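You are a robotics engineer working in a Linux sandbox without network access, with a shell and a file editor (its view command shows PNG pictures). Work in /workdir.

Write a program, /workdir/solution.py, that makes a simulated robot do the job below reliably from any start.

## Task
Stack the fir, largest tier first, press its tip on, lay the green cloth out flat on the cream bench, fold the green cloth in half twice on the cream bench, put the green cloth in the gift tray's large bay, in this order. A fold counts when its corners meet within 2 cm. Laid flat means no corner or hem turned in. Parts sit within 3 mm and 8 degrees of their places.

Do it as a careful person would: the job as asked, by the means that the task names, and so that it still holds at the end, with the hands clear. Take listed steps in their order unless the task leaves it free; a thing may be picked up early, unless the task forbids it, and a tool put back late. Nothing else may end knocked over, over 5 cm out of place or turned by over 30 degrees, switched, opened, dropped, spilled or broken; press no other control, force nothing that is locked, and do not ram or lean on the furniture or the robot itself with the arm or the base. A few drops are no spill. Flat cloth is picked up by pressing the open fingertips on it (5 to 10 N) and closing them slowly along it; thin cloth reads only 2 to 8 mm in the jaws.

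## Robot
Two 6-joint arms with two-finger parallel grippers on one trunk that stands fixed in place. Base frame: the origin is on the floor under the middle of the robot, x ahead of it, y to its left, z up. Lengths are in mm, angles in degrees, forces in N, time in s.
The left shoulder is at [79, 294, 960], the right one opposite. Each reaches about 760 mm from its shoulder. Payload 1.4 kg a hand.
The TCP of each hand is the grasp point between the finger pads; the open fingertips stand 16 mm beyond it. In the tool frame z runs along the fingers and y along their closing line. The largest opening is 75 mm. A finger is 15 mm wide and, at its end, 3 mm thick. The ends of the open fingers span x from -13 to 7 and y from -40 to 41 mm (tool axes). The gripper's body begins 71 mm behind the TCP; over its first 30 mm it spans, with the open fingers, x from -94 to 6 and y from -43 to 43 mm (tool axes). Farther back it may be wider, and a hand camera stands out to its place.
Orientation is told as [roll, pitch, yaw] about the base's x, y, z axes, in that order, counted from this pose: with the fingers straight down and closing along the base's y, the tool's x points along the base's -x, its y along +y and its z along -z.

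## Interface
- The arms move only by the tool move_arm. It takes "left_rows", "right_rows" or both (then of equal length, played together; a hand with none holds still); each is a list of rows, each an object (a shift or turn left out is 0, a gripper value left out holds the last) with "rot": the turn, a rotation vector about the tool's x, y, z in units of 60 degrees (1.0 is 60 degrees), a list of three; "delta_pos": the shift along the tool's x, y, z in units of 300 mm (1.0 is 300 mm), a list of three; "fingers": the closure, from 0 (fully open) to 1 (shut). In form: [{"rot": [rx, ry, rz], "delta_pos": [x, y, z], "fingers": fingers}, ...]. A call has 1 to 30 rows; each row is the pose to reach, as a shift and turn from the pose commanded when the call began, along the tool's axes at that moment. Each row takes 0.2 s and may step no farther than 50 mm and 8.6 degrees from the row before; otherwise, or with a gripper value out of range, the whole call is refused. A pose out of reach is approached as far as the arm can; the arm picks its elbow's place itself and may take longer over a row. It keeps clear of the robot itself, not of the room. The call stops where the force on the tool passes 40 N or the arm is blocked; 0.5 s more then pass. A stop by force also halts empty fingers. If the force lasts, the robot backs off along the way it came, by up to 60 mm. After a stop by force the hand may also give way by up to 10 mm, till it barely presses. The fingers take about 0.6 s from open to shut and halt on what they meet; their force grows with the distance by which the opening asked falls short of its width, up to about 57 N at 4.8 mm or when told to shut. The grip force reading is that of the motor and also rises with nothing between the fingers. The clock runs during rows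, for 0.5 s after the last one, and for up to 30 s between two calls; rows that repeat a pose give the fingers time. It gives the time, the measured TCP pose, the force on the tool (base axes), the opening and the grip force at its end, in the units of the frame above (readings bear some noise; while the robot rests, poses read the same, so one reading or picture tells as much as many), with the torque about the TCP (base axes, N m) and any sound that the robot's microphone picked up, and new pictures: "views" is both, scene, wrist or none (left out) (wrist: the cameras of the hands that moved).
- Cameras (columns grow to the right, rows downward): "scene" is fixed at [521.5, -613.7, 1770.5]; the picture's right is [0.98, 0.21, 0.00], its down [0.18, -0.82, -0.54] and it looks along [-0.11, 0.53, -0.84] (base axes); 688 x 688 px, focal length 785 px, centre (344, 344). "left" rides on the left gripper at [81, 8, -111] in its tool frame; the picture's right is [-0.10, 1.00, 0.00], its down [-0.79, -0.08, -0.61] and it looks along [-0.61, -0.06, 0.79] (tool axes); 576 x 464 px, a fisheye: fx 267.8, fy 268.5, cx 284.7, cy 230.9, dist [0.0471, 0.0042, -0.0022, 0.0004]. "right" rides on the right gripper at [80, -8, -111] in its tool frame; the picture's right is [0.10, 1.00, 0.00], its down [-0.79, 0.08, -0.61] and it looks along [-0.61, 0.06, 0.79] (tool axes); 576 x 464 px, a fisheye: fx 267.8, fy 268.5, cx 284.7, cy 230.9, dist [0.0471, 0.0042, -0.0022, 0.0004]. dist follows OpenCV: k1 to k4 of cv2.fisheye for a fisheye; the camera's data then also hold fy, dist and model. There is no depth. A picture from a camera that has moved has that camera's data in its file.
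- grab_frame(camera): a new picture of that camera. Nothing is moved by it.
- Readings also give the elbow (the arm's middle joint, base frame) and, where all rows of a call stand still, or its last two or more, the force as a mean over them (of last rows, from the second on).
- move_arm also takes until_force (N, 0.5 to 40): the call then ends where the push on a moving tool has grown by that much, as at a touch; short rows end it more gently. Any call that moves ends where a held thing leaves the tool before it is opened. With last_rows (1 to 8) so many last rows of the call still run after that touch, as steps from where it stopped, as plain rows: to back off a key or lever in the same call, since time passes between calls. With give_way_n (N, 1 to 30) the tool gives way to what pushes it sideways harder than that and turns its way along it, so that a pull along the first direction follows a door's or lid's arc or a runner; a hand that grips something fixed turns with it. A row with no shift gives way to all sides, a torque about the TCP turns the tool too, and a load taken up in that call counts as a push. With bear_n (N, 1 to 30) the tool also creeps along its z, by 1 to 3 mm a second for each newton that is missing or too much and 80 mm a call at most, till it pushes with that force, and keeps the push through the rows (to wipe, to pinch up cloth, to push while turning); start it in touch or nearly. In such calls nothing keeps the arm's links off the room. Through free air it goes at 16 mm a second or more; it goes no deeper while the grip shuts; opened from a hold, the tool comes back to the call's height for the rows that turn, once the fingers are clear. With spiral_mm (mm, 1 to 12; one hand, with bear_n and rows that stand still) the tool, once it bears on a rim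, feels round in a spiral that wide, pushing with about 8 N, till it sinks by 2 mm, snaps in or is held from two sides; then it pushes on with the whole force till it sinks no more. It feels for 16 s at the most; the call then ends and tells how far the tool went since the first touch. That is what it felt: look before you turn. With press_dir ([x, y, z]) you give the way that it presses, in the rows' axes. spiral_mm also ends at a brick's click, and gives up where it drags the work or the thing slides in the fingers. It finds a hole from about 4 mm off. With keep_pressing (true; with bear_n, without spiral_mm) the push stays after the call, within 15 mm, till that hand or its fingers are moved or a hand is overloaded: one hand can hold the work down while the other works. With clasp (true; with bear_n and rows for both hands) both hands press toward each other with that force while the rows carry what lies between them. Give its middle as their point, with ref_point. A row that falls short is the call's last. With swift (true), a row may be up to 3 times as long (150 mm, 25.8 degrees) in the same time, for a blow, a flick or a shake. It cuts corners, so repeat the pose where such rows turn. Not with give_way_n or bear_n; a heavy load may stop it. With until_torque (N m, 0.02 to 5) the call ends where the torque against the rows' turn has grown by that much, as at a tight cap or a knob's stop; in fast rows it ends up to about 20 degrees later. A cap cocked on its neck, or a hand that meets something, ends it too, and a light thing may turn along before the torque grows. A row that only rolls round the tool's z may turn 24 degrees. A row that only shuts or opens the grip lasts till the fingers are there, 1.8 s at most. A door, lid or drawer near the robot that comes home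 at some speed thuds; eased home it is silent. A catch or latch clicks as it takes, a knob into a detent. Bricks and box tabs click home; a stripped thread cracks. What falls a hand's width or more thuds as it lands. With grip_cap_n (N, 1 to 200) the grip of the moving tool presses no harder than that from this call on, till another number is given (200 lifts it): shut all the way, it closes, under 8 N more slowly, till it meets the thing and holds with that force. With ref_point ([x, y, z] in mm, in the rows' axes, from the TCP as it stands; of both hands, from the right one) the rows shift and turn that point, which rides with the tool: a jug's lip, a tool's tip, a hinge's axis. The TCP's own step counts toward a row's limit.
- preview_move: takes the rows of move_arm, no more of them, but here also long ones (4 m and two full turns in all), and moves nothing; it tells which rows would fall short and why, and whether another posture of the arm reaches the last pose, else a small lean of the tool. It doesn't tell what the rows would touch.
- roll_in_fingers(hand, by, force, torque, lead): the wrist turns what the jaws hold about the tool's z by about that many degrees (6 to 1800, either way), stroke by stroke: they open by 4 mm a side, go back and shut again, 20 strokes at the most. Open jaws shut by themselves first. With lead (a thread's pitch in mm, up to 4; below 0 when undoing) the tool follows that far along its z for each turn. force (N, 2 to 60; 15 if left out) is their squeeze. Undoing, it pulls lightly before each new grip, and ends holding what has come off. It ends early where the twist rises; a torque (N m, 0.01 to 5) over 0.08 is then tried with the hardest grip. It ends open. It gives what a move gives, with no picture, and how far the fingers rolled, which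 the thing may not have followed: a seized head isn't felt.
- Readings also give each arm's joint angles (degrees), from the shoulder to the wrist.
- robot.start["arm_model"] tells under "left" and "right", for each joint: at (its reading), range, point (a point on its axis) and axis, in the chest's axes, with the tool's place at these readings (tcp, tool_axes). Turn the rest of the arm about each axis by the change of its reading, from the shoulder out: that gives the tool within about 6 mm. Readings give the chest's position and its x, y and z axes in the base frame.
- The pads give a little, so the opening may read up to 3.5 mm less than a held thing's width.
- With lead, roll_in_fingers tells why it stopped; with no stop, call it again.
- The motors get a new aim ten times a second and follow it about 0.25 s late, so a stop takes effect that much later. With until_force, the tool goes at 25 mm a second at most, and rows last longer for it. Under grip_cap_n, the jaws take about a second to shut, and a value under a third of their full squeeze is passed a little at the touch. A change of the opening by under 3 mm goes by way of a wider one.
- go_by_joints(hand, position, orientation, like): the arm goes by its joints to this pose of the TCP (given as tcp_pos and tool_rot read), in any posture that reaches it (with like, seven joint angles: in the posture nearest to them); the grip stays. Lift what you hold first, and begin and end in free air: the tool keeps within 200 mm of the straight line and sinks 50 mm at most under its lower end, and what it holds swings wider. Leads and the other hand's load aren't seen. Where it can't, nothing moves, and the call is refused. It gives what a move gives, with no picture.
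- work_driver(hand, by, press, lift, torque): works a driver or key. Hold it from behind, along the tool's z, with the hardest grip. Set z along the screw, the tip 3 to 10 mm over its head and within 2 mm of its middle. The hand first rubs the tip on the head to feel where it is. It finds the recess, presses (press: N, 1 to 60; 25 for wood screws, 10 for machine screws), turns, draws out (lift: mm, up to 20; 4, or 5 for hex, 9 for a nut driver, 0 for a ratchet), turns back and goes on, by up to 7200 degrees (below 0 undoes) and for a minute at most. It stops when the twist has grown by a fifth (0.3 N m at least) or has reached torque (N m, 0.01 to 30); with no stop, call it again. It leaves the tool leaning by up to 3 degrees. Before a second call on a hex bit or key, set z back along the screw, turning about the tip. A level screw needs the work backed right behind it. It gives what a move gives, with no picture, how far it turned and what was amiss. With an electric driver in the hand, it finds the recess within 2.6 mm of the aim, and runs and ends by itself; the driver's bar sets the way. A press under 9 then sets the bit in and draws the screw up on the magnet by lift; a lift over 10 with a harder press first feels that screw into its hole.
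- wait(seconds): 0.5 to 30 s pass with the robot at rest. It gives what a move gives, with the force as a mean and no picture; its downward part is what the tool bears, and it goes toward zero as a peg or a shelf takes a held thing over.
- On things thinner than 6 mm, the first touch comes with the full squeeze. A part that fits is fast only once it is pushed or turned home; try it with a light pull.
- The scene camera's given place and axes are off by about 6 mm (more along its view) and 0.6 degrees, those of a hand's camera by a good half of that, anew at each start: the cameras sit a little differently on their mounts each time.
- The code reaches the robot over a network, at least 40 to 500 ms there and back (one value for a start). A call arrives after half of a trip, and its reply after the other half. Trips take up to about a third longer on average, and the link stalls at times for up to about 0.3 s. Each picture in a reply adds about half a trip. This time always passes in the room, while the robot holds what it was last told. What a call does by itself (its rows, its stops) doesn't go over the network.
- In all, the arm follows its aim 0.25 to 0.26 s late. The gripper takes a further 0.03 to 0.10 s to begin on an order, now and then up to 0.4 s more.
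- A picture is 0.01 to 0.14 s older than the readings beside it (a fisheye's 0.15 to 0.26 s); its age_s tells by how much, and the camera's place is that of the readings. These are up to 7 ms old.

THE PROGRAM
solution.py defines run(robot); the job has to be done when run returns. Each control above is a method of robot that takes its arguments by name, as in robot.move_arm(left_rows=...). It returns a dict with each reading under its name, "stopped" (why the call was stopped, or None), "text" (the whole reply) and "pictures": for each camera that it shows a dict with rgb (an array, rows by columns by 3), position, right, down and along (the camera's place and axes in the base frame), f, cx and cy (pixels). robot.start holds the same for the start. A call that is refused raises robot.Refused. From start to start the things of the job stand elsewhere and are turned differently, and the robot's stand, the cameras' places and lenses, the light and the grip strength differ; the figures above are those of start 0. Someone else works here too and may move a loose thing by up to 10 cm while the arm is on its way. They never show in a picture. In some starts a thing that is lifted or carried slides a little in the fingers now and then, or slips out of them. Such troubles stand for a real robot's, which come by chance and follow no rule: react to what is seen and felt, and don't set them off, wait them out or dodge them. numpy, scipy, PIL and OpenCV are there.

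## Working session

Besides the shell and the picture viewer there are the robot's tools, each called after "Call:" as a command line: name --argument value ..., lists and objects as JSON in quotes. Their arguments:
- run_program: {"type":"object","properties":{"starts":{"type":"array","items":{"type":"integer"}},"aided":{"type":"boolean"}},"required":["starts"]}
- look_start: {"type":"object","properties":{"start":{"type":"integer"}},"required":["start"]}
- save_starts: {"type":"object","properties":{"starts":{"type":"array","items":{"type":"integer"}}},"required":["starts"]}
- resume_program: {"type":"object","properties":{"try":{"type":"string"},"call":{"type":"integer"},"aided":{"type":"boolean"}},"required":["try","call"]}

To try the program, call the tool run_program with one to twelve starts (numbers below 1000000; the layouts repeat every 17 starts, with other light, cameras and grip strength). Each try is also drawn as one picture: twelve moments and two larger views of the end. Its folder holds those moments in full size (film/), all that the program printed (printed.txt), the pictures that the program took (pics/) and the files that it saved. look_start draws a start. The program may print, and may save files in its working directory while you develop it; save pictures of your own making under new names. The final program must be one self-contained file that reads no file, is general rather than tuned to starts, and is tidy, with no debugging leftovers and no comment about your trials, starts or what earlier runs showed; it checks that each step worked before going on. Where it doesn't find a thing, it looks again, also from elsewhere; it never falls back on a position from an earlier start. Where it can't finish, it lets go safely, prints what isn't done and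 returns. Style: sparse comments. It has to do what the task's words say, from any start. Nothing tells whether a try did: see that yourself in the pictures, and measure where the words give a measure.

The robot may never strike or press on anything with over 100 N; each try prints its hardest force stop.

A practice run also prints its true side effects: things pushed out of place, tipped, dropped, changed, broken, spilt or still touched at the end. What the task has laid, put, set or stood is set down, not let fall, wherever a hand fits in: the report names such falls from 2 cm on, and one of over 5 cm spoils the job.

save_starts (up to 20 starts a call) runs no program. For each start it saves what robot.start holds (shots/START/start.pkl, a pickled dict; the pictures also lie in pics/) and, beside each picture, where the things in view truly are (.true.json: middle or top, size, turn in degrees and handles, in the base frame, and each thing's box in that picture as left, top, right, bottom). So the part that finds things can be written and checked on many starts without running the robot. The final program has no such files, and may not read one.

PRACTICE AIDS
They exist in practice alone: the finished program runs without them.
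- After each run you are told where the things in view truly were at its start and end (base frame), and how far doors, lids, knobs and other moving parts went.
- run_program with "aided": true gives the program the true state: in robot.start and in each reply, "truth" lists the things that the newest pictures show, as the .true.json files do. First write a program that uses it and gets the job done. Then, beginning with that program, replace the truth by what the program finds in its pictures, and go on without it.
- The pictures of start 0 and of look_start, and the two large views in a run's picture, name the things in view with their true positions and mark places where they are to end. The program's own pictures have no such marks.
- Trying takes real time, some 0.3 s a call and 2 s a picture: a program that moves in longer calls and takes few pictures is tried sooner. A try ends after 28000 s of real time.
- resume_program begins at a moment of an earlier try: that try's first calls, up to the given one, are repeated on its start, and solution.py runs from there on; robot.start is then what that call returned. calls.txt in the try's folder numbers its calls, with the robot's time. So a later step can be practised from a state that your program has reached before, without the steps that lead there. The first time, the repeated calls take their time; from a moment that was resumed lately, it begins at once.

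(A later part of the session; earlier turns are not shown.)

```bash
cd /workdir && cat src/h_cloth.py src/z_main.py
```

```text
# --------------------------------------------------------------- the cloth

NEAREST = 214.0  # the least x at which the fingers clear the robot's platform
BITE_OFF_EDGE = 8.0


class Cloth:
    """Flattens the cloth, folds it twice and lays it into the tray."""

    def __init__(self, cell):
        self.cell = cell
        self.size, self.height = CLOTH_SIZE, 1.0
        self.sheet = None

    def note(self, view, expected):
        """Take the cloth's shape from a view. Returns the share of its outline that is hidden, or None."""
        outline = find_outline(view, self.cell.bench, BENCH_Z + self.height)
        if outline is None:
            return None
        hidden = view.sample(view.blind, at(outline + 5 * outward_normals(outline), BENCH_Z + self.height))
        self.sheet = Sheet(outline, ~hidden & self.cell.on_bench(outline, 3 + self.height), self.size, expected)
        seen(self, view)  #dev
        return hidden.mean()

    def look(self, expected=None):
        cell = self.cell
        for _ in range(3):
            points = cell.bench_points() if expected is None else at(
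                place(expected, grid(-self.size / 2 - 45, self.size / 2 + 60, 30).reshape(-1, 2)), BENCH_Z)
            hidden = self.note(cell.overlook(points), expected)
            if hidden == 0 or hidden and expected is not None and norm(self.sheet.frame[:2] - expected[:2]) < 40:
                return
            expected = None if hidden is None else self.sheet.frame
        if hidden is None:
            raise Failed('the cloth was not found')

    def inspect(self, expected):
        """Look straight down at the cloth with the left hand."""
        cell, hand = self.cell, self.cell.left
        R = attitude(bearing(expected[:2] - SHOULDER['left'][:2]), -15)
        p = at(expected, BENCH_Z + 260) - R @ [60, 0, -127]
        cell.travel(hand, *tilted_way(hand, [(p, R)] * 5)[-1], 75, views='wrist')
        view = cell.glance(hand)
        view.blind = view.blind | view.gripper
        hidden = self.note(view, expected)
        say('inspect', hidden)  #dev
        if hidden is None or hidden > 0.3:
            self.look(expected)

    def has_room(self, frame, size, margin):
        """Whether a flat sheet would lie on the bench, clear of the tray."""
        hems = place(frame, sides(box(size), 40, 0)[0])
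        return (self.cell.on_bench(hems, margin).all()
                and (np.abs(local(self.cell.tray, hems)) - TRAY_SIZE / 2).max(1).min() > margin + 18)

    def places(self, ideal, middle, size):
        """A few frames near an ideal one from which a sheet, its middle so far along, has room."""
        shifts = np.array([[x, y, yaw] for x in range(-40, 101, 10) for y in range(-120, 201, 20) for yaw in (-12, 0, 12)], float)
        found = []
        for frame in ideal + shifts[np.argsort(norm(shifts * [1, 0.5, 3]))]:
            if all(norm((frame - other) * [1, 0.6, 2.5]) > 28 for other in found) and self.has_room(ahead(frame, middle), size, 20):
                found.append(frame)
        return found[:10]

    def flatten(self):
        for _ in range(VAR['drapes']):
            if self.sheet.flaps[0].depth < 14:
                return
            step('d')  #dev
            self.drape(self.sheet.flaps[0])
        if self.sheet.flaps[0].depth > 25: raise Failed('the cloth does not lie flat')

    def drape(self, flap):
        """Let the side with a flap hang over the near edge, held by two fingers, and draw it up again."""
        cell = self.cell
        edge = cell.bench[0] - BENCH_SIZE[0] / 2
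        yaw = wrap(bearing(-flap.normal))
        frame = self.sheet.facing(yaw - np.clip(yaw, -12, 12))[0]
        for attempt, y in enumerate((125, 125, 125, 150, 100, 70)):
            frame, size, corners = self.sheet.facing(frame[2])
            spots = self.sheet.spots(24, 5)
            pins = spots[cdist(corners[1:3], spots).argmin(1)]
            hold = np.array([*pins.mean(0), frame[2] + wrap(bearing(pins[1] - pins[0]) - 90 - frame[2])])
            side = local(frame, hold)[1]
            deep = np.array([max(edge + 22, NEAREST), y + side, 0.0])
            out = np.array([max(edge + 20, 255) + size[0] / 2 + local(frame, hold)[0], y + side, hold[2] - frame[2]])
            if abs(hold[2]) < VAR['turn'] + 3 * attempt:
                frames = stages(hold, deep, out)
                ways = finger_ways(cell, carried(pins, frames))
                say('drape', hold, deep, out, bool(ways))  #dev
                if ways and self.tow(ways, frames, 9):
                    return
                if ways:
                    continue
            ready = np.array([edge - local(hold, self.sheet.outline)[:, 0].min() + 5, y + side, 0.0])
            frame = frame + [0, 0, self.shift(hold, ready)]
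        raise Failed('the hands cannot take hold of the cloth')

    def shift(self, frame, goal):
        """Slide the cloth under a finger or two, so that a frame on it comes nearer to a goal. Returns the turn made."""
        cell, sheet = self.cell, self.sheet
        mass, ring = sheet.spots(0, 30), sheet.outline - 28 * outward_normals(sheet.outline)
        spots = sheet.spots(22, 8)
        spots = spots[np.unique(cdist(np.vstack([sheet.corners, ring[::35]]), spots).argmin(1))]
        start = np.array([*mass.mean(0), frame[2]])
        end = np.array([*place(goal, local(frame, start)), goal[2]])
        most = np.clip(end[2] - start[2], -VAR['most'], VAR['most'])
        for count, share, swing in ((2, most / (end[2] - start[2] + 1e-9) if abs(most) > 10 else 1, most), (2, 1, most / 2), (1, 1, 0)):
            frames = stages(start, start + [*share * (end - start)[:2], swing])
            tracks = [track for track in carried(spots, frames) if cell.on_bench(track, 15).all() and track[:, 0].min() > NEAREST]
            moved = carried(mass, frames)
            options = sorted((option for option in itertools.combinations(tracks, count) if count == 1 or norm(option[0][0] - option[1][0]) > 130),
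                             key=lambda option: strain(moved, option))
            for option in options[:40]:
                ways = finger_ways(cell, option)
                if ways:
                    say('shift', frames[0], frames[-1], [local(sheet.frame, t[0]) for t in option], 'strain', round(strain(moved, option)), round(strain(moved, options[0])))  #dev
                    return swing * self.tow(ways, frames, 6)
        raise Failed('the cloth is out of reach')

    def tow(self, ways, frames, force):
        """Move the cloth through some frames under the shut fingers, and look at it. Tells whether it was there."""
        cell, expected = self.cell, self.sheet.frame
        there = self.approach({hand: (*way[0], 0) for hand, way in ways.items()})
        if there:
            aims = cell.press({hand: way[0] for hand, way in ways.items()}, force)
            offsets = {hand: aims[hand][0] - way[0][0] for hand, way in ways.items()}
            for k in range(0, len(frames) - 1, 3):
                legs = {hand: way[k:k + 4] for hand, way in ways.items()}
                self.proceed({hand: [hand.pushing(p + offsets[hand], R, force, unit(p - q)) for (q, _), (p, R) in zip(leg, leg[1:])]
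                              for hand, leg in legs.items()}, step=15, rest=2)
                lags = {hand: leg[-1][0] - hand.pose[0] for hand, leg in legs.items()}
                say('   lags', list(lags.values()))  #dev
                for hand, lag in lags.items():
                    lack = 0.35 * (force - hand.force[2]) + 0.3 * (lag[2] + offsets[hand][2])
                    offsets[hand] += at(0.7 * (lag - np.mean(list(lags.values()), 0) * (len(lags) - 1)), -np.clip(lack, -2, 3))
            self.leave(list(ways))
            expected = np.array([*place(frames[-1], local(frames[0], expected)), expected[2] + frames[-1][2] - frames[0][2]])
        self.look(expected)
        return there

    def fold_hanging(self):
        """Lift the cloth by the line of the crease, so that the halves hang together, and lay it on its side."""
        for _ in range(5):
            frame, (length, width), corners = self.sheet.facing(0)
            folded, ends = np.array([length / 2, width]), corners.reshape(2, 2, 2).mean(1)
            trail = bearing(ends[1] - ends[0]) - 90
            grips = [Stroke([[*spot, 1, trail]], VAR['gap'], PINCH_STANCES) for spot in along(*ends, 999, 22)]
            goals = self.places(np.array([360, frame[1], 0]), length / 4 - 10, folded)
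            lift = Lift(grips, trail, goals, length / 2 - 15, tilt=30, release=16, draw=30, taut=VAR['taut'])
            if not lift.plan(self.cell):
                self.shift(frame, self.places(np.array([420, 0, 0]), 0, [length, width])[0])
            elif self.pinch(lift.cast):
                self.carry(lift)
                self.size, self.height = folded, 3.0
                self.look(ahead(lift.goal, length / 4 - 10))
                self.size = self.sheet.size = self.sheet.measured
                return
            else:
                self.look(self.sheet.frame)
        raise Failed('the hands cannot take hold of the cloth')

    def off_edge(self, point):
        """How far a point is beyond the bench's left edge."""
        return local(self.cell.bench, point)[1] - BENCH_SIZE[1] / 2

    def edge_grip(self, spot, yaw):
        """Position, slope and slant for the left hand where a line from a spot crosses the left edge, or None."""
        cell = self.cell
        p = at(spot + (self.off_edge(spot) - BITE_OFF_EDGE) * heading(yaw), BENCH_Z + 1)
        for slope, slant in itertools.product((20, 26, 32), (45, 52, 38)):
            R = bite(-90, slope, slant)
            balls = hand_balls(p, R, 60)
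            if (all(slack('left', *cell.left.as_read(q, R)) > 3 and cell.clearance(cell.left, q, R, 60, alone=True) > 3
                    for q in (p, p + 30 * UP, at(p - 55 * R[:, 2], p[2])))
                    and block_gap(balls[norm(balls[:, :3] - p) > 45], (cell.bench, BENCH_SIZE, 0, BENCH_Z)) > 2):
                return p, slope, slant
        return None

    def push_out(self, finger, goal):
        """Slide and turn the cloth under one finger, from one frame to another."""
        frames = stages(finger, (finger + 3 * goal) / 4, goal)
        ways = finger_ways(self.cell, [frames[:, :2]], frames[:, 2] - finger[2])
        say('push', finger, goal, bool(ways))  #dev
        if not ways:
            raise Failed('the cloth is out of reach')
        return self.tow(ways, frames, 5)

    def nip(self, p, R, gap, thickness):
        """Scoop up what hangs over the edge with the lower finger and shut the upper one on it."""
        cell, hand = self.cell, self.cell.left
        back, across = -at(unit(R[:2, 2]), 0.0), R[:, 1] * np.sign(R[2, 1])

        def lower_tip(out, rise, gap=gap):
            return p + out * back + rise * UP + gap / 2 * across, R, gap

        cell.travel(hand, *lower_tip(45, 40), views='wrist')
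        stash(cell, 'edge', cell.glance(hand))  #dev
        cell.follow({hand: [lower_tip(62, 0), lower_tip(55, -33), lower_tip(3, -33)]}, step=14, rest=1)
        wrist(cell, hand, 'in')  #dev
        cell.follow({hand: [lower_tip(4, -20), lower_tip(10, -9), lower_tip(10, 1), lower_tip(0, 1)]}, step=7, rest=1)
        wrist(cell, hand, 'in')  #dev
        cell.follow({hand: [lower_tip(0, 1, k * gap) for k in (0.7, 0.45, 0.25, 0.1, 0)]}, rest=4)
        say('PINCH', [hand.width]); wrist(cell, hand, 'in')  #dev
        if thickness[0] < hand.width < thickness[1]:
            return True
        cell.follow({hand: [lower_tip(0, 1), lower_tip(3, -33), lower_tip(55, -33), lower_tip(55, 50)]}, step=14)
        return False

    def take_end(self):
        """Slide the strip's left end out over the bench's edge and take both its layers."""
        overhang = VAR['over']
        for _ in range(8):
            frame, (length, _), corners = self.sheet.facing(-90)
            spot = corners[2] + length * unit(corners[3] - corners[2]) - VAR['reach'] * perp(heading(frame[2]))
            grip, short = self.edge_grip(spot, frame[2]), overhang - self.off_edge(spot)
            say('edge', spot, frame, length, round(short), grip)  #dev
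            if abs(frame[2] + 90) > 10 or not grip:
                self.shift(frame, np.array([440, min(frame[1], 150), -90]))
            elif abs(short) > 6:
                finger = ahead(frame, max(overhang, overhang - short) + 22 - length / 2)
                self.push_out(finger, finger + [0, short + 3 * np.sign(short), 0])
            elif self.nip(grip[0], bite(-90, *grip[1:]), 60, (1.5, 5.0)):
                return *grip, local(frame, grip[0]) - local(frame, spot) - [0, VAR['reach']]
            else:
                self.look(self.sheet.frame)
        raise Failed('the cloth cannot be taken at the edge')

    def fold_over(self):
        """Take the strip's left end and lay it on its right end."""
        hand = self.cell.left
        p, slope, slant, (inward, aside) = self.take_end()
        frame, size, corners = self.sheet.facing(-90)
        yaw = frame[2]
        q = at(place([*corners[2], yaw], [-inward - VAR['less'], aside]), p[2])
        forward, span = unit(q - p), norm(q - p)
        say('grip', inward, aside, q)  #dev
        knots = [(p + 0.13 * span * forward + 0.15 * span * UP, slope + 20), ((p + q) / 2 + VAR['arc'] * span * UP, VAR['mid'])]
        knots += [(q + a * forward + b * UP, angle) for a, b, angle in VAR['land']]
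        for spot, angle in knots: self.proceed({hand: [(spot, bite(yaw, angle, slant - 90 - yaw))]}, step=12); VAR.get('film') and snap(self, 'half')  #dev
        q, R = knots[-1][0], bite(yaw, knots[-1][1], slant - 90 - yaw)
        self.cell.glide(hand, q, R, rest=1); wrist(self.cell, hand, 'down'); snap(self, 'down')  #dev
        self.let_go(hand, [(q + a * forward + b * UP, R) for a, b in VAR['draw']], VAR['open'])
        self.size, self.height = size * [0.5, 1] - [5, 0], 9.0
        self.inspect(ahead([*corners[1:3].mean(0), yaw], -self.size[0] / 2))

    def let_go(self, hand, way, gap):
        """Open the jaws a little and draw them out from under the cloth."""
        self.proceed({hand: [(*pose, gap) for pose in tilted_way(hand, way)]}, step=10)

    def take_corner(self):
        """Turn the packet's closed corner out over the bench's edge and take it. Returns the grip and the packet's frame."""
        cell = self.cell
        for _ in range(5):
            frame, size, corners = self.sheet.facing(-110)
            corner = np.array([*corners[0], frame[2]])
            goal = np.array([430, place(cell.bench, [430 - cell.bench[0], BENCH_SIZE[1] / 2 + VAR['corner']])[1], -128.0])
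            grip = self.edge_grip(goal[:2], goal[2] + 45)
            if not grip:
                break
            if self.push_out(*(np.array([*place(f, [52, 48]), f[2]]) for f in (corner, goal))):
                corner = np.array([*goal[:2], self.sheet.facing(-110)[0][2]])
                say('corner', corner, self.sheet.facing(-110)[2][0], grip)  #dev
                if self.nip(grip[0], bite(-90, *grip[1:]), 72, (1.5, 12)):
                    return *grip, corner, size
                self.inspect(self.sheet.frame)
        raise Failed('the cloth cannot be taken at the edge')

    def pack(self):
        """Take the packet by its closed corner, pass it to the right hand and draw it into the large bay."""
        cell, left, right = self.cell, self.cell.left, self.cell.right
        p, slope, slant, corner, size = self.take_corner()
        plumb = np.array([*p[:2], bearing(place(corner, size / 2) - p[:2])])
        hang, inward = norm(place(corner, size) - p[:2]), at(heading(plumb[2]), 0.0)
        meet, yaw = np.array([360, 10, BENCH_Z + hang + 25]), -160
        hung = slant - 90 - plumb[2]
        self.proceed({left: [(p + 10 * inward + 20 * UP, bite(-90, slope + 10, slant)), (at(p + 0.8 * hang * inward, meet[2]), bite(-90, 85, hung)),
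                             (meet, bite(yaw, 90, hung))]}, step=16, rest=2)
        depth, lean = VAR['depth'], VAR['lean']
        down, aside = local(plumb, place(corner, [depth, size[1] / 2 + VAR['side']]))
        q, R = meet + at(aside * heading(yaw + 90), -down), bite(yaw, 90, lean + corner[2] - plumb[2])
        say('meet', down, aside, hung, lean + corner[2] - plumb[2], slack('left', meet, bite(yaw, 90, hung)), slack('right', q, R), slack('right', q - 75 * R[:, 2], R), ball_gap(left.balls, arm_balls('right', q, R, 10)))  #dev
        for _ in range(3):
            cell.travel(right, q - 80 * R[:, 2] + at(25 * heading(yaw + 90), 0.0), R, 70, views='wrist')
            stash(cell, 'meet', cell.glance(right)); snap(self, 'pass')  #dev
            cell.follow({right: [(q, R, gap) for gap in (70, 45, 25, 10, 0)]}, step=12, rest=2)
            say('PINCH', [right.width]); wrist(cell, right, 'meet'); snap(self, 'pass')  #dev
            if right.width > 1.5:
                break
            cell.follow({right: [(q, R, 70), (q - 80 * R[:, 2], R)]})
        else:
            raise Failed('the right hand did not get hold of the cloth')
        L = bite(yaw, 90, hung)
        cell.follow({left: [(meet, L, 40), (meet - 70 * L[:, 2], L)]}, step=14)
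        cell.make_way(left)
        bay = np.array([*place(cell.tray, BAY_CENTRE), cell.tray[2] - 90])
        hang, trail = size[0] - depth, at(heading(bay[2]), 0.0)
        end = at(place(bay, [depth - size[0] / 2 + VAR['end'], VAR['side']]), TRAY_FLOOR_Z + 16)
        over = end + (hang + 45) * trail + (hang + 10) * UP
        first, last = np.array([yaw, 90, lean + corner[2] - plumb[2]]), np.array([bay[2], 85, lean])
        way = [(q + t * (over + 15 * UP - q) + 25 * np.sin(np.pi * t ** 0.5) * UP, bite(*first + np.minimum([t, t, 3 * t], 1) * (last - first))) for t in np.linspace(0, 1, 13)[1:]]
        way += [(over + t * (end - over), bite(bay[2], 85 - 30 * t, lean)) for t in np.linspace(0, 1, 9)]
        way = tilted_way(right, way)
        for n in (13, 4): self.proceed({right: way[:n]}, step=20); snap(self, 'over'); way = way[n:]  #dev
        self.proceed({right: way}, step=16, rest=1)
        snap(self, 'over')  #dev
        self.let_go(right, [(end - a * trail + b * UP, way[-1][1]) for a, b in ((0, 3), (25, 15), (45, 40), (50, 80))], 24)
        self.height = 12.0
        self.look(bay + [0, 0, wrap(self.sheet.frame[2] - corner[2], 180)])

    def approach(self, poses):
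        """Bring the hands over some poses (position, rotation, gap). Tells whether they see the cloth where it was."""
        cell = self.cell
        cell.make_way(cell.other(next(iter(poses))))
        for hand, (p, R, gap) in poses.items():
            cell.warm_up(hand)
            if not cell.travel(hand, p + 40 * UP, R, gap, views='wrist'):
                return False
            view = cell.glance(hand)
            stash(cell, 'hover', view, outline=self.sheet.outline, gripper=np.packbits(view.gripper))  #dev
            if not self.sheet.shows_in(view):
                return False
        return True

    def leave(self, hands):
        self.cell.follow({hand: tilted_way(hand, [(at(hand.pose[0], BENCH_Z + z), hand.pose[1]) for z in (5, 20, 35, 50)])[1:]
                          for hand in hands}, step=16)

    def pinch(self, strokes):
        """Gather a ridge of cloth in each hand."""
        if not self.approach({stroke.hand: (*stroke.pose(0), stroke.gap) for stroke in strokes}):
            return False
        empty = strokes
        for force in (7, 9, 11):
            self.work_jaws({stroke.hand: stroke.pose(0) for stroke in empty}, force + VAR.get('more', 0), 0)
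            say('PINCH', [stroke.hand.width for stroke in strokes])  #dev
            empty = [stroke for stroke in empty if stroke.hand.width < HELD_WIDTH]
            if not empty:
                for stroke in strokes: wrist(self.cell, stroke.hand, 'pinch')  #dev
                return True
            self.cell.follow({stroke.hand: [stroke.pose(0, 15), stroke.pose(0, 30), (*stroke.pose(0, 30), stroke.gap)] for stroke in empty}, rest=1)
        self.cell.drive({stroke.hand: [(*stroke.hand.aim, stroke.gap)] * 2 for stroke in strokes})
        self.leave([stroke.hand for stroke in strokes])
        return False

    def work_jaws(self, poses, force, gap, drifts=None):
        """Open or shut the jaws slowly while they bear on the cloth."""
        ways = {hand: [(*hand.pushing(p + t * (drifts[hand] if drifts else 0), R, force), hand.gap + t * (gap - hand.gap))
                       for t in np.linspace(0, 1, 9)[1:]] for hand, (p, R) in self.cell.press(poses, force).items()}
        for _ in range(4):
            if self.cell.follow(ways, rest=1):
                return
            done = min(np.argmin([abs(knot[2] - hand.width) for knot in way]) for hand, way in ways.items())
            ways = {hand: way[done:] for hand, way in ways.items()}

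    def proceed(self, ways, **options):
        """Follow some ways, going on after a stop."""
        for _ in range(4):
            if self.cell.follow(ways, **options):
                return
            done = np.argmin(sum(norm(np.array([knot[0] for knot in way]) - hand.pose[0]) for hand, way in ways.items()))
            ways = {hand: way[min(done + 1, len(way) - 1):] for hand, way in ways.items()}

    def carry(self, lift):
        up, down, away = lift.legs
        self.proceed(up, step=24, rest=2)
        snap(self, 'hang')  #dev
        self.proceed(down, step=16, rest=1)
        ends = {hand: way[-1] for hand, way in down.items()}
        self.proceed({hand: [(p + (2 + lift.release / 2 * abs(R[2, 1])) * UP, R, lift.release)] for hand, (p, R) in ends.items()}, rest=2)
        self.proceed(away, step=10)


def run(robot):
    cell = Cell(robot)
    cell.learn_room()
    Fir(cell).build()
```

```bash
cd /workdir && cat dev/x11.py dev/xlib.py dev/x8.py dev/x9.py dev/x10.py dev/build.sh dev/devtail.py dev/film.py dev/rep.py dev/lib.py
```

```text
X = dict(slope=26, slant=25, gap=40, depth=32, pin=88, rise=0, high=52)
def spatula(C):
    cell, left, right = C.cell, C.cell.left, C.cell.right
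    frame, size, corners = C.sheet.facing(-90)
    bay = np.array([*place(cell.tray, BAY_CENTRE), cell.tray[2] + 90])
    nose = np.array([*corners[[0, 3]].mean(0), frame[2]])
    best = []
    for yaw in (90, -270):
        goal = np.array([bay[0], cell.bench[1] + 110, yaw])
        frames = stages(ahead(nose, X['pin']), ahead(goal, X['pin']))
        best += [(m, w, frames) for m, w, _ in finger_choices(cell, left, frames[:, :2], frames[:, 2] - frames[0, 2], np.tile([0, 1.], (len(frames), 1)))]
    R = bite(90, X['slope'], X['slant'], 90); across = R[:, 1] * np.sign(R[2, 1]); p = at(goal, BENCH_Z + 3)
    def tip(d, rise, gap=X['gap']): return p + d * np.array([0, 1., 0]) + rise * UP + gap / 2 * across, R, gap
    rb = arm_balls('right', *tip(X['depth'], 0))
    _, way, frames = max(best, key=lambda b: b[0] + .2 * min(50, ball_gap(rb, arm_balls('left', *b[1][-1], 0))))
    say('NOTE gap', ball_gap(rb, arm_balls('left', *way[-1], 0)), slack('right', *tip(0, 0)[:2]), cell.clearance(right, *tip(-30, 0), alone=True), (rb[:, 2] - rb[:, 3]).min())
    C.leave = lambda hands: None; C.look = lambda e: None
    C.tow({left: way}, frames, 5); del C.leave, C.look
    cell.travel(right, *tip(-35, 40), views='wrist'); stash(cell, 'edge', cell.glance(right))
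    aim = cell.press({right: tip(-22, 0)[:2]}, 2.)[right][0] - tip(-22, 0)[0]; say('NOTE press', aim); p = p + aim * UP
    wrist(cell, right, 'in'); snap(C, 'pass')
    for d, rise in ((0, -1), (12, X['rise'] - 1), (X['depth'], X['rise'])):
        cell.follow({right: [tip(d, rise)]}, step=5, rest=2); wrist(cell, right, 'in')
    cell.follow({right: [tip(X['depth'], X['rise'] + 2, k * X['gap']) for k in (.7, .45, .25, .1, 0)]}, rest=3); wrist(cell, right, 'in')
    say('PINCH', [right.width]); snap(C, 'pass')
    C.leave([left]); cell.make_way(left)
    end = at(place(bay, [X['depth'] - size[0] / 2 - 5, 0]), TRAY_FLOOR_Z + 14); rim = at(place(bay, [BAY_SIZE / 2, 0]), BENCH_Z + X['high']); y = np.array([0, 1., 0])
    for q, slope in ((tip(X['depth'] - 30, 20, 0)[0], 45), (rim + 70 * y - 15 * UP, 55), (rim + 30 * y, 55), (rim - 50 * y, 55), (end + 40 * y + 20 * UP, 55), (end, 55)):
        C.proceed({right: tilted_way(right, [(q, bite(90, slope, X['slant'], 90))] * 5)[-1:]}, step=12)
        if q[1] < rim[1] + 40: snap(C, 'over')
    C.let_go(right, [(end - a * y + b * UP, bite(90, 55, X['slant'], 90)) for a, b in ((0, 3), (25, 15), (40, 40), (45, 80))], 24)
    C.look(bay)
def experiment(robot):
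    cell = setup(robot); C = Cloth(cell); VAR.update(film=1)
    C.size, C.height = np.array([183., 148]), 9.; C.look(); C.inspect(C.sheet.frame)
    step('p'); spatula(C)
CAMS = {0: [521.5, -613.7, 1770.5], 1: [372.6, -1211.0, 1659.7], 2: [624.9, -1571.3, 1806.6], 3: [464.9, -1012.9, 1949.3], 4: [541.3, 654.4, 1662.6], 5: [495.0, 741.3, 1519.6], 6: [213.9, -777.4, 1666.1], 7: [552.3, 870.9, 1549.3], 8: [58.1, 837.9, 1484.3], 9: [291.2, -887.2, 1470.5], 10: [572.0, 682.7, 1718.8], 11: [458.2, -754.1, 1652.9], 12: [675.0, 655.3, 1686.7], 13: [506.8, 692.4, 1680.7], 14: [335.0, -895.3, 1414.1], 15: [661.9, -830.5, 1424.7], 16: [613.0, 672.9, 1626.8], 22: [85.1, -712.2, 1690.9], 39: [486.9, -1230.2, 1707.0], 56: [-91.2, -1307.6, 2136.5], 73: [-97.4, -837.8, 1449.9], 90: [569.4, -1301.0, 1577.3], 107: [-257.2, -1306.9, 2057.9], 124: [-84.1, -1197.5, 1610.6], 141: [-38.8, -874.2, 1444.6], 158: [-80.6, -831.1, 1473.8], 175: [273.8, -999.3, 1409.9], 192: [446.2, -939.5, 1515.1]}
def start_no(robot):
    return min(CAMS, key=lambda s: norm(np.array(CAMS[s]) - robot.start['pictures']['scene']['position']))
def setup(robot, hands=('left', 'right')):
    cell = Cell(robot); cell.learn_room()
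    g = robot.truth['gift tray']; tg = np.array([*g['centre'][:2], 0]); cell.W = lambda p: place(cell.tray, local(tg, p))
    cell.post = cell.W(np.array(tg[:2]) + [-115, 50])
    for h in hands: cell.warm_up(getattr(cell, h))
    return cell
def look(cell, tag, aside=True):
    if aside: view = cell.overlook(cell.bench_points())
    else:
        cell.reply = {'pictures': {}}; view = View(cell.picture('scene')).posed(cell.camera.t, cell.camera.R)
    t = cell.robot.truth['green cloth']; P = cell.W(t['own_corners'])
    say('LOOK', tag, np.round(at(P, np.array(t['own_corners'])[:, 2])).astype(int).tolist(), t['lies_open'], t['top_z']); stash(cell, tag, view, corners=P)
    return P
def on_cloth(xy, z, R):
    return at(xy, z + 1) - lowest_corner(R) * [0.6 * (abs(R[2, 0]) > 0.05)] * [1, 1, 0] - lowest_corner(R) * UP, R
def jaws(cell, hand, stations, prefer=0):
    best = -1e9, None
    for flip in (90, -90):
        for lean in range(-25, 41, 5):
            poses = [on_cloth(xy, z, attitude(b + flip, lean)) for xy, z, b in stations]
            spare = min(slack(hand.side, *hand.as_read(*pose)) for pose in poses)
            room = min(cell.clearance(hand, *pose, 75, alone=True) for pose in poses)
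            merit = 0.4 * min(spare, 12) + 5 * min(spare, 0) + min(room, 15) - 0.15 * abs(lean - prefer)
            if merit > best[0]: best = merit, [R for _, R in poses], flip, lean, spare, room
    say('jaws', hand.side, best[2:])
    return best[1]
def hover(cell, hand, xy, R, gap=75):
    cell.travel(hand, *on_cloth(xy, BENCH_Z + 55, R), gap, views='wrist')
    stash(cell, 'hover', cell.glance(hand))
def pinch(cell, spots, gap, force, rows=6, shift=None):
    cell.follow({h: [(*on_cloth(xy, BENCH_Z + 35, R), gap)] for h, (xy, R) in spots.items()})
    aims = cell.press({h: on_cloth(xy, BENCH_Z, R) for h, (xy, R) in spots.items()}, force)
    cell.follow({h: [(*h.pushing(p + (0 if shift is None else t * at(shift[h], 0.)), R, force), gap * (1 - t)) for t in np.linspace(0, 1, rows + 1)[1:]] for h, (p, R) in aims.items()}, rest=1)
    say('PINCH', [h.width for h in spots])
def wrist(cell, hand, tag):
    view = hand.eye(cell.picture(hand.side)); view.hand = hand.pose; stash(cell, tag, view)
VAR = dict(y0=20, drapes=4, turn=20, most=95, gap=50, taut=0, reach=50, arc=0.42, over=29, less=6, mid=90, open=16,
           land=[(-25, 75, 130), (8, 45, 140), (0, 14, 145)], draw=[(0, 4), (20, 6), (42, 10), (50, 70)],
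           corner=45, depth=42, lean=-8, side=0, end=0)
def snap(C, tag):
    cell = C.cell; cell.reply = {'pictures': {}}; view = View(cell.picture('scene')).posed(cell.camera.t, cell.camera.R)
    t = cell.robot.truth.get('green cloth'); say('SNAP', tag, t and np.int32(t['own_corners']).tolist())
    stash(cell, tag, view, raw=np.mean([h.pose[0] for h in cell.hands if h.gap < 1] or [cell.right.pose[0]], 0), half=max(C.size) * .5 + 90)
def seen(cloth, view, tag='look'):
    cell = cloth.cell; t = cell.robot.truth.get('green cloth'); S = cloth.sheet; kw = {}
    say('SHEET', S.frame, [round(f.depth) for f in S.flaps], np.round(norm(S.corners - np.roll(S.corners, -1, 0))), 'area', round(area(S.outline) / np.prod(S.size), 3))
    if t and 'gift tray' in cell.robot.truth:
        tg = np.array([*cell.robot.truth['gift tray']['centre'][:2], 0]); T = np.array(t['own_corners']); kw['corners'] = P = place(cell.tray, local(tg, T))
        say('TRUE', np.round(at(P, T[:, 2])).astype(int).tolist(), t['lies_open'], t['top_z'])
    if view.lens is not None: tag = 'close'
    stash(cell, tag, view, centre=S.frame[:2], polys=[S.corners], half=max(S.size) * 0.5 + 80, **kw)
def peek(cloth, hand, tag):
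    if VAR.get('peek'): wrist(cloth.cell, hand, tag)
def cloth_job(C, v):
    VAR.update(turn=(20, 8)[v % 2], most=(50, 95)[v // 2 % 2], reach=(45, 60, 35)[v % 3])
    say('VAR', VAR)
    C.flatten(); step('f'); C.fold_hanging(); step('g'); C.fold_over(); step('p'); C.pack()
def experiment(robot):
    cell = Cell(robot); cell.learn_room(); Fir(cell).build()
    step('c'); C = Cloth(cell); C.look(); cloth_job(C, start_no(robot))
def experiment(robot):
    cell = setup(robot); C = Cloth(cell); VAR.update(film=1)
    C.size, C.height = np.array([145., 374]), 3.; C.look(); C.size = C.sheet.size = C.sheet.measured
    step('g'); C.fold_over(); step('p'); C.pack()
def experiment(robot):
    cell = setup(robot); C = Cloth(cell); VAR.update(film=1)
    C.size, C.height = np.array([183., 148]), 9.; C.look(); C.inspect(C.sheet.frame)
    step('p'); C.pack()
#!/bin/bash
cd /workdir
if [ "$1" = final ]; then cat src/[a-z]_*.py | grep -v '#dev$' > solution.py
else cat src/[a-z]_*.py "$@" dev/devtail.py > solution.py; fi
python3 -m py_compile solution.py && wc -l solution.py; date

import pickle, time, traceback
np.set_printoptions(precision=1, suppress=True, linewidth=250, legacy='1.25')
def say(*a):
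    import re
    print(re.sub(r'\[ ', '[', re.sub(r'(?<=\S) +', ' ', ' '.join(map(str, a)))), file=open('say.txt', 'a'))
KNOWN = ('stopped', 'text', 'time_s', 'chest', 'truth', 'pictures', 'left_', 'right_', 'left joints', 'right joints')
def trace(cell, hand, n, options):
    r = cell.reply
    extra = {k: v for k, v in r.items() if not k.startswith(KNOWN)}
    say('  .', len(cell.robot.log) - 1, hand.side[0], 't', r['time_s'], 'n', n, hand.pose[0], 'e', hand.reading[0] - hand.aim[0], 'F', hand.force, 'w', hand.width, r['stopped'] or '', extra or '')
class Spy:
    def __init__(self, robot):
        self.robot, self.start, self.Refused = robot, robot.start, robot.Refused
        if 'scene' not in robot.start['pictures']: self.start = {**robot.start, **{k: v for k, v in robot.grab_frame(camera='scene').items() if k in ('pictures', 'truth')}}
        self.log = [('start', {}, robot.start)]; self.truth = {}; self.keep(self.start); self.stash = []
    def keep(self, r):
        for o in r.get('truth') or []: self.truth[o['name']] = o
    def __getattr__(self, name):
        def call(**kw):
            r = getattr(self.robot, name)(**kw)
            self.log.append((name, kw, {**r, 'pictures': dict(r['pictures'])}))
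            if r['pictures']: self.keep(r)
            return r
        return call
STEP = ['']
def step(name): STEP[0] = name; say('STEP', name)
def stash(cell, tag, view=None, **kw):
    cell.robot.stash.append(dict(tag=tag, step=STEP[0], call=len(cell.robot.log) - 1, bench=cell.bench, tray=cell.tray, **({} if view is None else dict(t=view.t, R=view.R, blind=np.packbits(view.blind), hand=getattr(view, 'hand', None))), **kw))
_run = globals().get('experiment') or run
def run(robot):
    spy = Spy(robot); t0 = time.process_time()
    try:
        _run(spy)
    except Exception:
        say(traceback.format_exc()); print(traceback.format_exc().strip().split("\n")[-1][-80:])
    finally:
        say('cpu', time.process_time() - t0)
        pickle.dump(spy.log, open('log.pkl', 'wb')); pickle.dump(spy.stash, open('stash.pkl', 'wb'))
from lib import *
# film.py size cols runs... [-t tags]
a=sys.argv[1:]; tags=None
if '-t' in a: tags=a[a.index('-t')+1].split(','); a=a[:a.index('-t')]
W=int(a[0]); ims=[]
for n in a[2:]:
    log=loadlog(n); k=0
    cnt={}
    for st in loadstash(n):
        cnt[st['tag']]=cnt.get(st['tag'],-1)+1; st['tag']+=str(cnt[st['tag']])
        if 't' not in st or (st['tag'][:5] in ('hover','sight') if tags is None else not any(t in (st['tag'],st['tag'].rstrip('0123456789'),st.get('step'),st.get('step','')+'.'+st['tag'].rstrip('0123456789')) for t in tags)): continue
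        v=stview(log,st)
        if 'raw' in st:
            c=st['raw']*[1,1,.5]+[0,0,370]; q=v.project(c); h=st.get('half',280)*v.f[0]/norm(c-v.t)
            im=cv2.warpAffine(show(v,scale=1,gamma=.75),np.array([[W/2/h,0,W/2-q[0]*W/2/h],[0,W/2/h,W/2-q[1]*W/2/h]]),(W,W))
        elif v.lens is None or 'centre' in st:
            c=st['centre'] if 'centre' in st else np.mean(st['corners'],0); h=st.get('half',270)
            P=at(grid(c-h,c+h,2*h/W)[:W,:W],742.)[::-1,::-1]
            im=np.uint8(np.clip(1.2*np.stack([v.sample(v.rgb[...,j],P) for j in (2,1,0)],-1),0,255)).copy()
            px=lambda q: np.int32(W-1-(np.asarray(q)[...,:2]-c+h)[...,::-1]*W/2/h)
            for nm,q in zip('ABCD',st.get('corners',[])): cv2.circle(im,tuple(px(q)),2,(0,0,255),-1); cv2.putText(im,nm,tuple(px(q)+3),0,.4,(0,0,255),1)
            for poly in st.get('polys',[]): cv2.polylines(im,[px(poly)],True,(255,0,255),1)
        else: im=cv2.resize(show(v,scale=1,crop=(130,70,440,380),gamma=.7),(W,W))
        cv2.putText(im,f"{n} {st['tag']}",(3,12),0,.4,(255,0,0),1); ims.append(im); k+=1
    if k>int(a[1])/2:
        while len(ims)%int(a[1]): ims.append(0*ims[0])
sheet(ims,int(a[1]))
# per look: lies_open, skew, corner mismatches; pinch widths in between
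from lib import *
import re
for d in sorted(glob.glob(f'/workdir/runs/{int(sys.argv[1]):03d}_*'),key=lambda d:int(d.split('start')[1].split('_')[0])):
    out=[]
    for l in open(d+'/say.txt'):
        if l.startswith('PINCH'): out.append('w'+l[7:-2].replace(', ','/'))
        if l.startswith('slide'): out.append('SL')
        if l.startswith('STEP'): out.append('|'+l[5:-1])
        if l.startswith('TRUE'):
            P=np.array(eval(l[5:l.index(']]')+2]))[:,:2]; o=float(l.split()[-2])
            if o>.85: s=f'[{o} sk{wrap(bearing(P[0]-P[1]+P[3]-P[2])-bearing(P[3]-P[0]+P[2]-P[1])-90,180):.1f}]'
            elif .42<o<.58 and norm(P[0]-P[3])<70: s=f'[{o} {norm(P[0]-P[3]):.0f},{norm(P[1]-P[2]):.0f}]'
            elif o<=.42: s=f'[{o} {cdist(P,P).max():.0f}]'
            else: s=f'[{o}]'
            if not out or out[-1]!=s: out.append(s)
    print(d.split('start')[1],' '.join(out)[:int((sys.argv[2:] or [220])[0])])
import glob,pickle,json,sys,time
for _f in sorted(glob.glob('/workdir/src/[a-y]_*.py')): exec(compile(open(_f).read(),_f,'exec'))
np.set_printoptions(precision=1, suppress=True, linewidth=200)
def load(s):
    d=pickle.load(open(f'/workdir/shots/{s}/start.pkl','rb'))
    t={o['name']:o for o in json.load(open(f'/workdir/shots/{s}/pics/000_scene.true.json'))['things']}
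    return d,t
def rundir(n): n=str(n).split(':'); return glob.glob(f'/workdir/runs/{int(n[0]):03d}_*'+(f'start{n[1]}' if n[1:] else ''))[0]
def loadlog(n): return pickle.load(open(rundir(n)+'/log.pkl','rb'))
def show(view,pts=(),scale=2,crop=None,gamma=1):
    im=cv2.resize((255*(view.rgb[...,::-1]/255)**gamma).astype(np.uint8),None,fx=scale,fy=scale,interpolation=cv2.INTER_CUBIC)
    for k,P in enumerate(pts):
        P=np.atleast_2d(P)
        for q in (view.project(P) if P.shape[-1]==3 else P): cv2.circle(im,tuple(np.int32((q+0.5)*scale)),1,[(0,0,255),(255,0,255),(0,255,255),(255,255,0)][k%4],-1)
    if crop is not None: x0,y0,x1,y1=[int(scale*int(c)) for c in crop]; im=im[y0:y1,x0:x1]
    return im
def sheet(ims,cols,name='a'):
    H=max(i.shape[0] for i in ims); W=max(i.shape[1] for i in ims)
    ims=[cv2.copyMakeBorder(i,0,H-i.shape[0],0,W-i.shape[1],0) for i in ims]
    while len(ims)%cols: ims.append(0*ims[0])
    cv2.imwrite(f'/workdir/dev/{name}.jpg',np.vstack([np.hstack(ims[i:i+cols]) for i in range(0,len(ims),cols)]))
def trueview(s,pic=None):
    d,t=load(s); v=View(pic or d['pictures']['scene']); b=np.array([*t['cream bench']['top'][:2],0]); g=np.array([*t['gift tray']['centre'][:2],0])
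    P,B=room_edges(b,g,local(g,v.t))
    def draw(x): w=v.moved(x,v.t); return w.project(P),w.normals(P,B)
    x,_,m=fit_edges(v.grey,v.blind,draw,np.diag(np.square([10,10,10,.5,.5,.5])),25)
    return v.moved(x,v.t)
VERB=[0]
def say(*a):
    if VERB[0]: print(*a)
def stash(*a,**k): pass
def step(*a): say(*a)
def trace(*a): pass
def loadstash(n): return pickle.load(open(rundir(n)+'/stash.pkl','rb'))
def stview(log,st,cam=None):
    pics=log[st['call']][2]['pictures']; cam=cam or ('scene' if st.get('hand') is None else min((c for c in pics if c!='scene'),key=lambda c:norm(np.array(pics[c]['position'])-st['t'])))
    v=View(pics[cam]).posed(st['t'],st['R']); v.hand=st.get('hand'); v.blind=np.unpackbits(st['blind'])[:v.blind.size].reshape(v.blind.shape)>0
    return v
```

```bash
cd /workdir/dev && python3 film.py 260 6 27 && grep -v '^  \.' ../runs/027_*/say.txt | cut -c1-200 | tail -40; ls ../runs | tail -20
```

```text
   RESTATE
room [514.1 11.7 0.1] [440.1 -284.7 0.2]
   glance left 117 / 128 twist [0. 0. 0. 0. 0. 0.] x [7.3 7.5 1.8 1. -1.1 -0.3] sd [16.7 16.7 15.7] [2.2 2. 0.8]
   glance left 134 / 145 twist [8.7 6.1 1.5 0.7 -1.3 -0.4] x [-0.4 1.8 -0.4 0.4 -0.1 0.1] sd [4.9 4.3 3.3] [1.1 1.5 0.9]
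   RESTATE
   glance right 163 / 166 twist [0. 0. 0. 0. 0. 0.] x [6.6 5.6 -2.5 0.2 1.6 -1.2] sd [16.5 16.7 15.6] [1.3 0.6 0.8]
   glance right 152 / 154 twist [5. 4.6 -2.3 0. 1.7 -1.2] x [1.9 -2.1 0.2 -0.4 0.5 -0.1] sd [4.7 4.1 3.7] [0.6 0.4 0.6]
SHEET [421.3 197.5 88.6] [7, 5, 4, 1] [183. 151. 184. 144.] area 0.984
TRUE [[488, 108, 741], [490, 112, 741], [485, 103, 741], [487, 111, 743]] 0.27 765.0
   glance left 114 / 129 twist [7.3 7.9 0.7 0.8 -1.1 -0.7] x [3.1 -0.9 -1.4 0.1 -0.4 -0. ] sd [5.1 4.7 4.8] [1.2 1.2 0.5]
SHEET [422.8 199.8 88.5] [9, 5, 5, 1] [183. 153. 188. 149.] area 0.993
TRUE [[488, 108, 741], [490, 112, 741], [485, 103, 741], [487, 111, 743]] 0.27 765.0
inspect 0.23939393939393938
STEP p
NOTE gap 24.9222165603366 33.12030771063077 79.40590798897075 739.441219319136
   glance left 77 / 82 twist [9.5 6.8 2. 1. -1.3 -0.6] x [-2. 1. -2. -0.1 0.5 0.3] sd [5.5 4.6 3.7] [1.8 2.7 1.3]
   shows 160 0.79
   lags [array([-3.1, 1.7, 0.1])]
   lags [array([-0.2, -0.2, -0.1])]
   lags [array([-0.3, -0.8, -0.3])]
   lags [array([2.3, -0.4, -0.9])]
   lags [array([2.3, 1. , -0.4])]
   lags [array([1.4, 1.3, -1. ])]
   lags [array([-0.5, 0.2, -0.8])]
   glance right 17 / 18 twist [9.9 2.5 -7.7 -0.3 2.6 -0.3] x [-0.3 -1.1 -2.1 -0.2 0.2 -0.1] sd [7.4 6.4 7.8] [4.4 4.4 2.3]
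NOTE press [-1. 0.2 0. ]
SNAP pass [[573, 268, 741], [568, 271, 741], [574, 272, 741], [545, 286, 743]]
PINCH [3.2]
SNAP pass [[573, 269, 741], [568, 272, 741], [575, 273, 741], [545, 285, 744]]
SNAP over [[563, -31, 741], [557, -30, 741], [563, -31, 742], [539, -23, 744]]
SNAP over [[561, -98, 741], [556, -101, 742], [562, -101, 742], [542, -93, 741]]
SNAP over [[560, -179, 756], [556, -183, 755], [560, -184, 756], [546, -179, 763]]
SNAP over [[561, -205, 746], [557, -211, 747], [562, -212, 749], [549, -206, 748]]
SHEET [491.3 -288.9 11.2] [12, 8, 6, 3] [182. 152. 186. 157.] area 1.032
TRUE [[569, -198, 746], [565, -203, 747], [570, -204, 749], [557, -198, 748]] 0.26 771.0
cpu 5.358338783
022_start22
022_start39
022_start5
022_start56
022_start73
022_start90
023_start0
023_start1
023_start10
023_start12
023_start2
023_start3
023_start5
023_start7
023_start8
023_start9
024_start12
025_start12
026_start12
027_start12
```

View /workdir/dev/a.jpg

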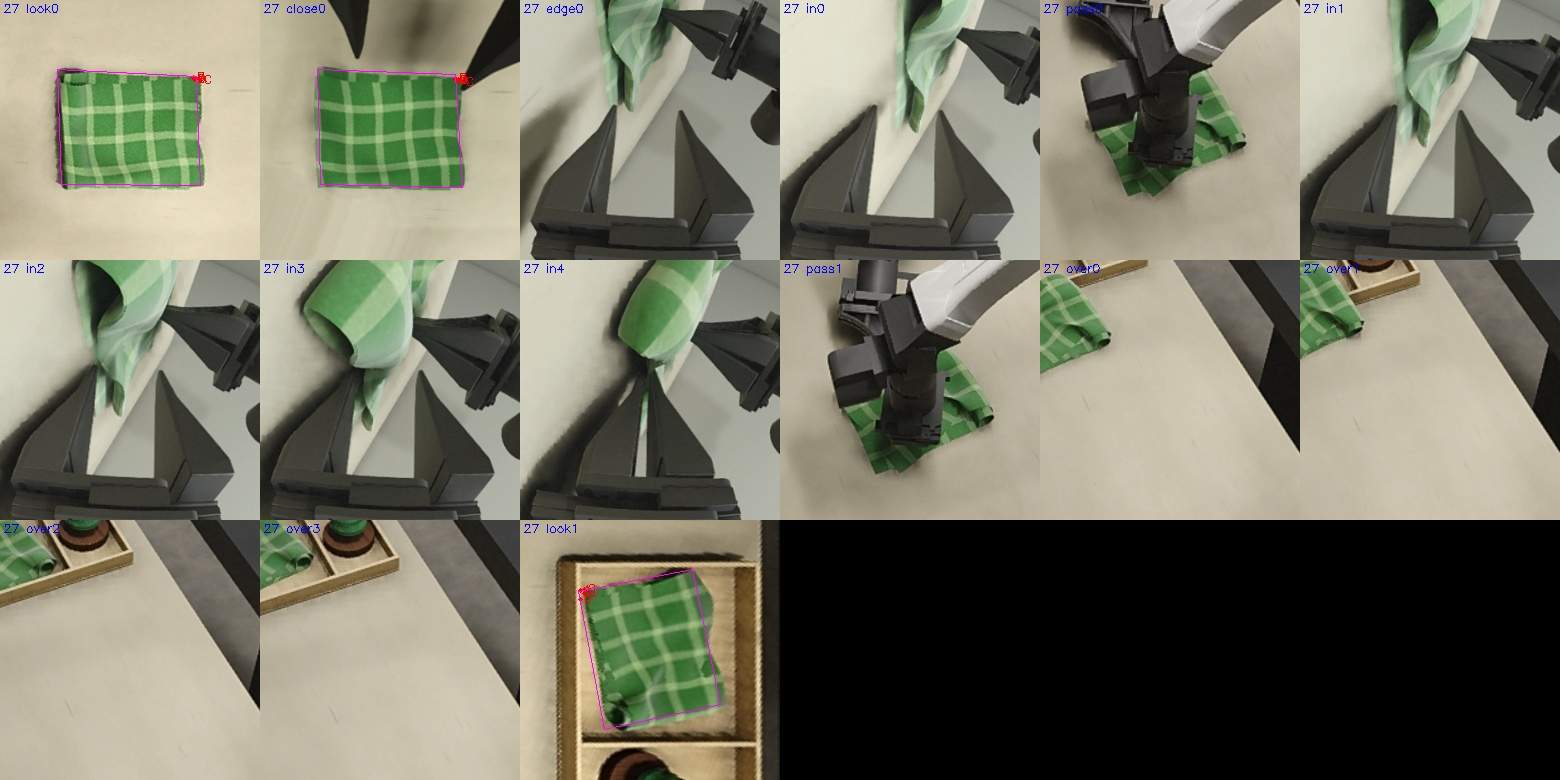

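```bash
cd /workdir/runs && grep -c "left the\|held thing" 02[3-7]_*/say.txt | tr '\n' ' '; echo; for f in 023_start7 025_start12 023_start10; do grep -B2 -A3 -m2 "held thing\|left the" $f/say.txt | cut -c1-210; echo; done
```

```text
023_start0/say.txt:1 023_start1/say.txt:0 023_start10/say.txt:1 023_start12/say.txt:0 023_start2/say.txt:1 023_start3/say.txt:0 023_start5/say.txt:0 023_start7/say.txt:0 023_start8/say.txt:0 023_start9/say.txt:0 024_start12/say.txt:0 025_start12/say.txt:0 026_start12/say.txt:0 027_start12/say.txt:0 


  . 66 r t 166.1 n 3 [525. -28.1 741.6] e [1.2 -0.7 1.6] F [0. 0. 0.4] w 49.5 
  . 67 r t 167.9 n 4 [526.6 -28.9 786.8] e [-0.1 -0.7 -2.9] F [1.3 0.2 -0.8] w 49.5 
  . 68 r t 170.8 n 11 [356.2 -99.4 863.7] e [0. 0. 0.] F [-2.1 -0.8 0.5] w 0.0 stopped in row 9 (right hand): the held thing left the tool; the commanded pose is now the measured one 
  . 69 l t 173.1 n 5 [200. 466.7 980.8] e [1.8 1.9 -4.3] F [-0.7 -0.8 -1.2] w 71.6 
   RESTATE
  . 70 r t 174.4 n 0 [356.2 -98.9 863.7] e [0. 0.5 -0. ] F [0.3 -0.3 -0.2] w 0.0 
```

```bash
cd /workdir/runs && grep -A22 "held thing" 023_start10/say.txt | cut -c1-230; grep -B8 "held thing" 023_start10/say.txt | cut -c1-200; for s in 0 2; do grep -B1 -A1 "held thing" 023_start$s/say.txt | cut -c1-200; done
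```

```text
  . 68 r t 170.8 n 11 [356.2 -99.4 863.7] e [0. 0. 0.] F [-2.1 -0.8 0.5] w 0.0 stopped in row 9 (right hand): the held thing left the tool; the commanded pose is now the measured one 
  . 69 l t 173.1 n 5 [200. 466.7 980.8] e [1.8 1.9 -4.3] F [-0.7 -0.8 -1.2] w 71.6 
   RESTATE
  . 70 r t 174.4 n 0 [356.2 -98.9 863.7] e [0. 0.5 -0. ] F [0.3 -0.3 -0.2] w 0.0 
  . 71 r t 178.2 n 14 [362.1 -301.3 984.8] e [2.1 -1.3 -0.2] F [1.3 -1.2 -1.6] w 0.0 
   spots [([393.5, 65.6], 18.7), ([279.1, 52.8], 11.7), ([204.9, 35.8], 21.9), ([378.9, -49.9], 15.1), ([418.1, -67.8], 25.2)]
survey [270.5 -180.5] {'large tier': array([418.1, -67.8]), 'middle tier': array([204.9, 35.8]), 'small tier': array([393.5, 65.6]), 'smallest tier': array([378.9, -49.9]), 'tip': array([279.1, 52.8])}
pick large tier right [418.1 -67.8] [0. 17. 133.]
  . 73 r t 184.8 n 18 [419.9 -70.1 790.9] e [-0.8 0.5 2.1] F [-1.8 -1.4 0.6] w 74.9 
   glance right 53 / 64 twist [5.4 14.9 1.1 -0.8 -1.2 1.9] x [-2.5 -0.6 -2.8 -0.3 0.7 0. ] sd [3.2 3.3 3.2] [1.4 0.4 2.4]
   spots [([417.3, -66.2], 25.8)]
  . 74 r t 187.5 n 1 [419.1 -68.2 781.8] e [-0.8 0.7 2. ] F [0.4 -0.8 1. ] w 71.0 
  . 75 r t 189.4 n 4 [418.8 -67.6 751.4] e [-1.1 1.3 0.6] F [-0.8 -0.8 0.7] w 71.0 
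  . 76 r t 191.2 n 4 [418.5 -69.9 742.6] e [-0.2 -1.1 0.9] F [-0.3 -0. 0.5] w 71.0 
  . 77 r t 192.8 n 3 [418. -69.9 740.9] e [-0.7 -1.2 0.4] F [-0.1 -0.2 0. ] w 71.0 
  . 78 r t 194.5 n 3 [418.6 -69.6 740.6] e [-0.1 -0.9 1.6] F [-1.9 -1.4 0.7] w 71.0 
  . 79 r t 196.1 n 3 [419.1 -69.5 739.6] e [0.4 -0.8 1.4] F [-0. 0.2 0.6] w 71.0 
  . 80 r t 197.8 n 3 [418.9 -69.6 738.4] e [0.2 -0.9 1.1] F [-0.2 0.1 0.8] w 71.0 
  . 81 r t 199.4 n 3 [418.8 -69.5 738. ] e [0.1 -0.7 1.7] F [-2.2 -1. 3. ] w 71.0 
  . 82 r t 201.8 n 3 [418.8 -69.7 738. ] e [0.2 -1. 1.7] F [-0.7 -0. 1.9] w 50.2 
  . 83 r t 203.6 n 4 [420.4 -69.8 787.9] e [0.5 -0.9 -0.9] F [-0.5 1.3 -1.5] w 50.2 
  . 84 r t 208.3 n 16 [277.1 -138.2 889.1] e [-1.3 -1.5 -1.7] F [-0.3 0.5 0.3] w 50.2 
   glance right 118 / 130 twist [6.5 13.7 0.4 -0.3 -1.5 2.3] x [0.3 -1. -0. -0.1 -0.1 -0.1] sd [1. 1.1 0.9] [0.4 0.6 0.6]
   glance right 67 / 72 twist [4.8 15.5 2.1 -0.9 -1.2 1.8] x [-2.5 0.2 -1.3 -0.2 0.3 -0. ] sd [4.3 4.9 5.1] [0.6 0.7 2. ]
   spots [([523.8, -25.9], 26.2)]
  . 62 r t 158.4 n 1 [524.7 -27.8 780. ] e [-2. 0.5 -0.6] F [-2.3 -1.9 0.4] w 71.6 
  . 63 r t 160.3 n 4 [527.2 -28.3 751.8] e [0.6 -0.1 0.1] F [-1.7 -1.4 0.5] w 71.6 
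  . 64 r t 162.2 n 4 [524.3 -27.5 742.5] e [0.5 -0. 0.8] F [0.1 0.7 -0. ] w 71.6 
  . 65 r t 163.8 n 3 [524.5 -28.7 741.8] e [0.7 -1.3 1.8] F [1. 2.1 2.6] w 71.6 
  . 66 r t 166.1 n 3 [525. -28.1 741.6] e [1.2 -0.7 1.6] F [0. 0. 0.4] w 49.5 
  . 67 r t 167.9 n 4 [526.6 -28.9 786.8] e [-0.1 -0.7 -2.9] F [1.3 0.2 -0.8] w 49.5 
  . 68 r t 170.8 n 11 [356.2 -99.4 863.7] e [0. 0. 0.] F [-2.1 -0.8 0.5] w 0.0 stopped in row 9 (right hand): the held thing left the tool; the commanded pose is now the measured one 
  . 257 l t 491.6 n 12 [389.2 508.9 739. ] e [-0.7 0.1 -0. ] F [-0.4 -0.7 0.4] w 50.4 
  . 259 l t 493.5 n 6 [392.5 511.4 746.6] e [0. 0. 0.] F [0.1 4.6 0.9] w 8.8 stopped in row 3 (left hand): the held thing left the tool; the commanded pose is now the measured one 
PINCH [8.8]
  . 252 l t 534.5 n 12 [392. 405.1 737.2] e [-0.9 -0.6 -1.8] F [0.1 1.6 -1.6] w 50.5 
  . 254 l t 537.5 n 6 [396.4 408.2 745.2] e [0. 0. 0.] F [0.5 3. -0.2] w 7.1 stopped in row 3 (left hand): the held thing left the tool; the commanded pose is now the measured one 
PINCH [7.1]
```

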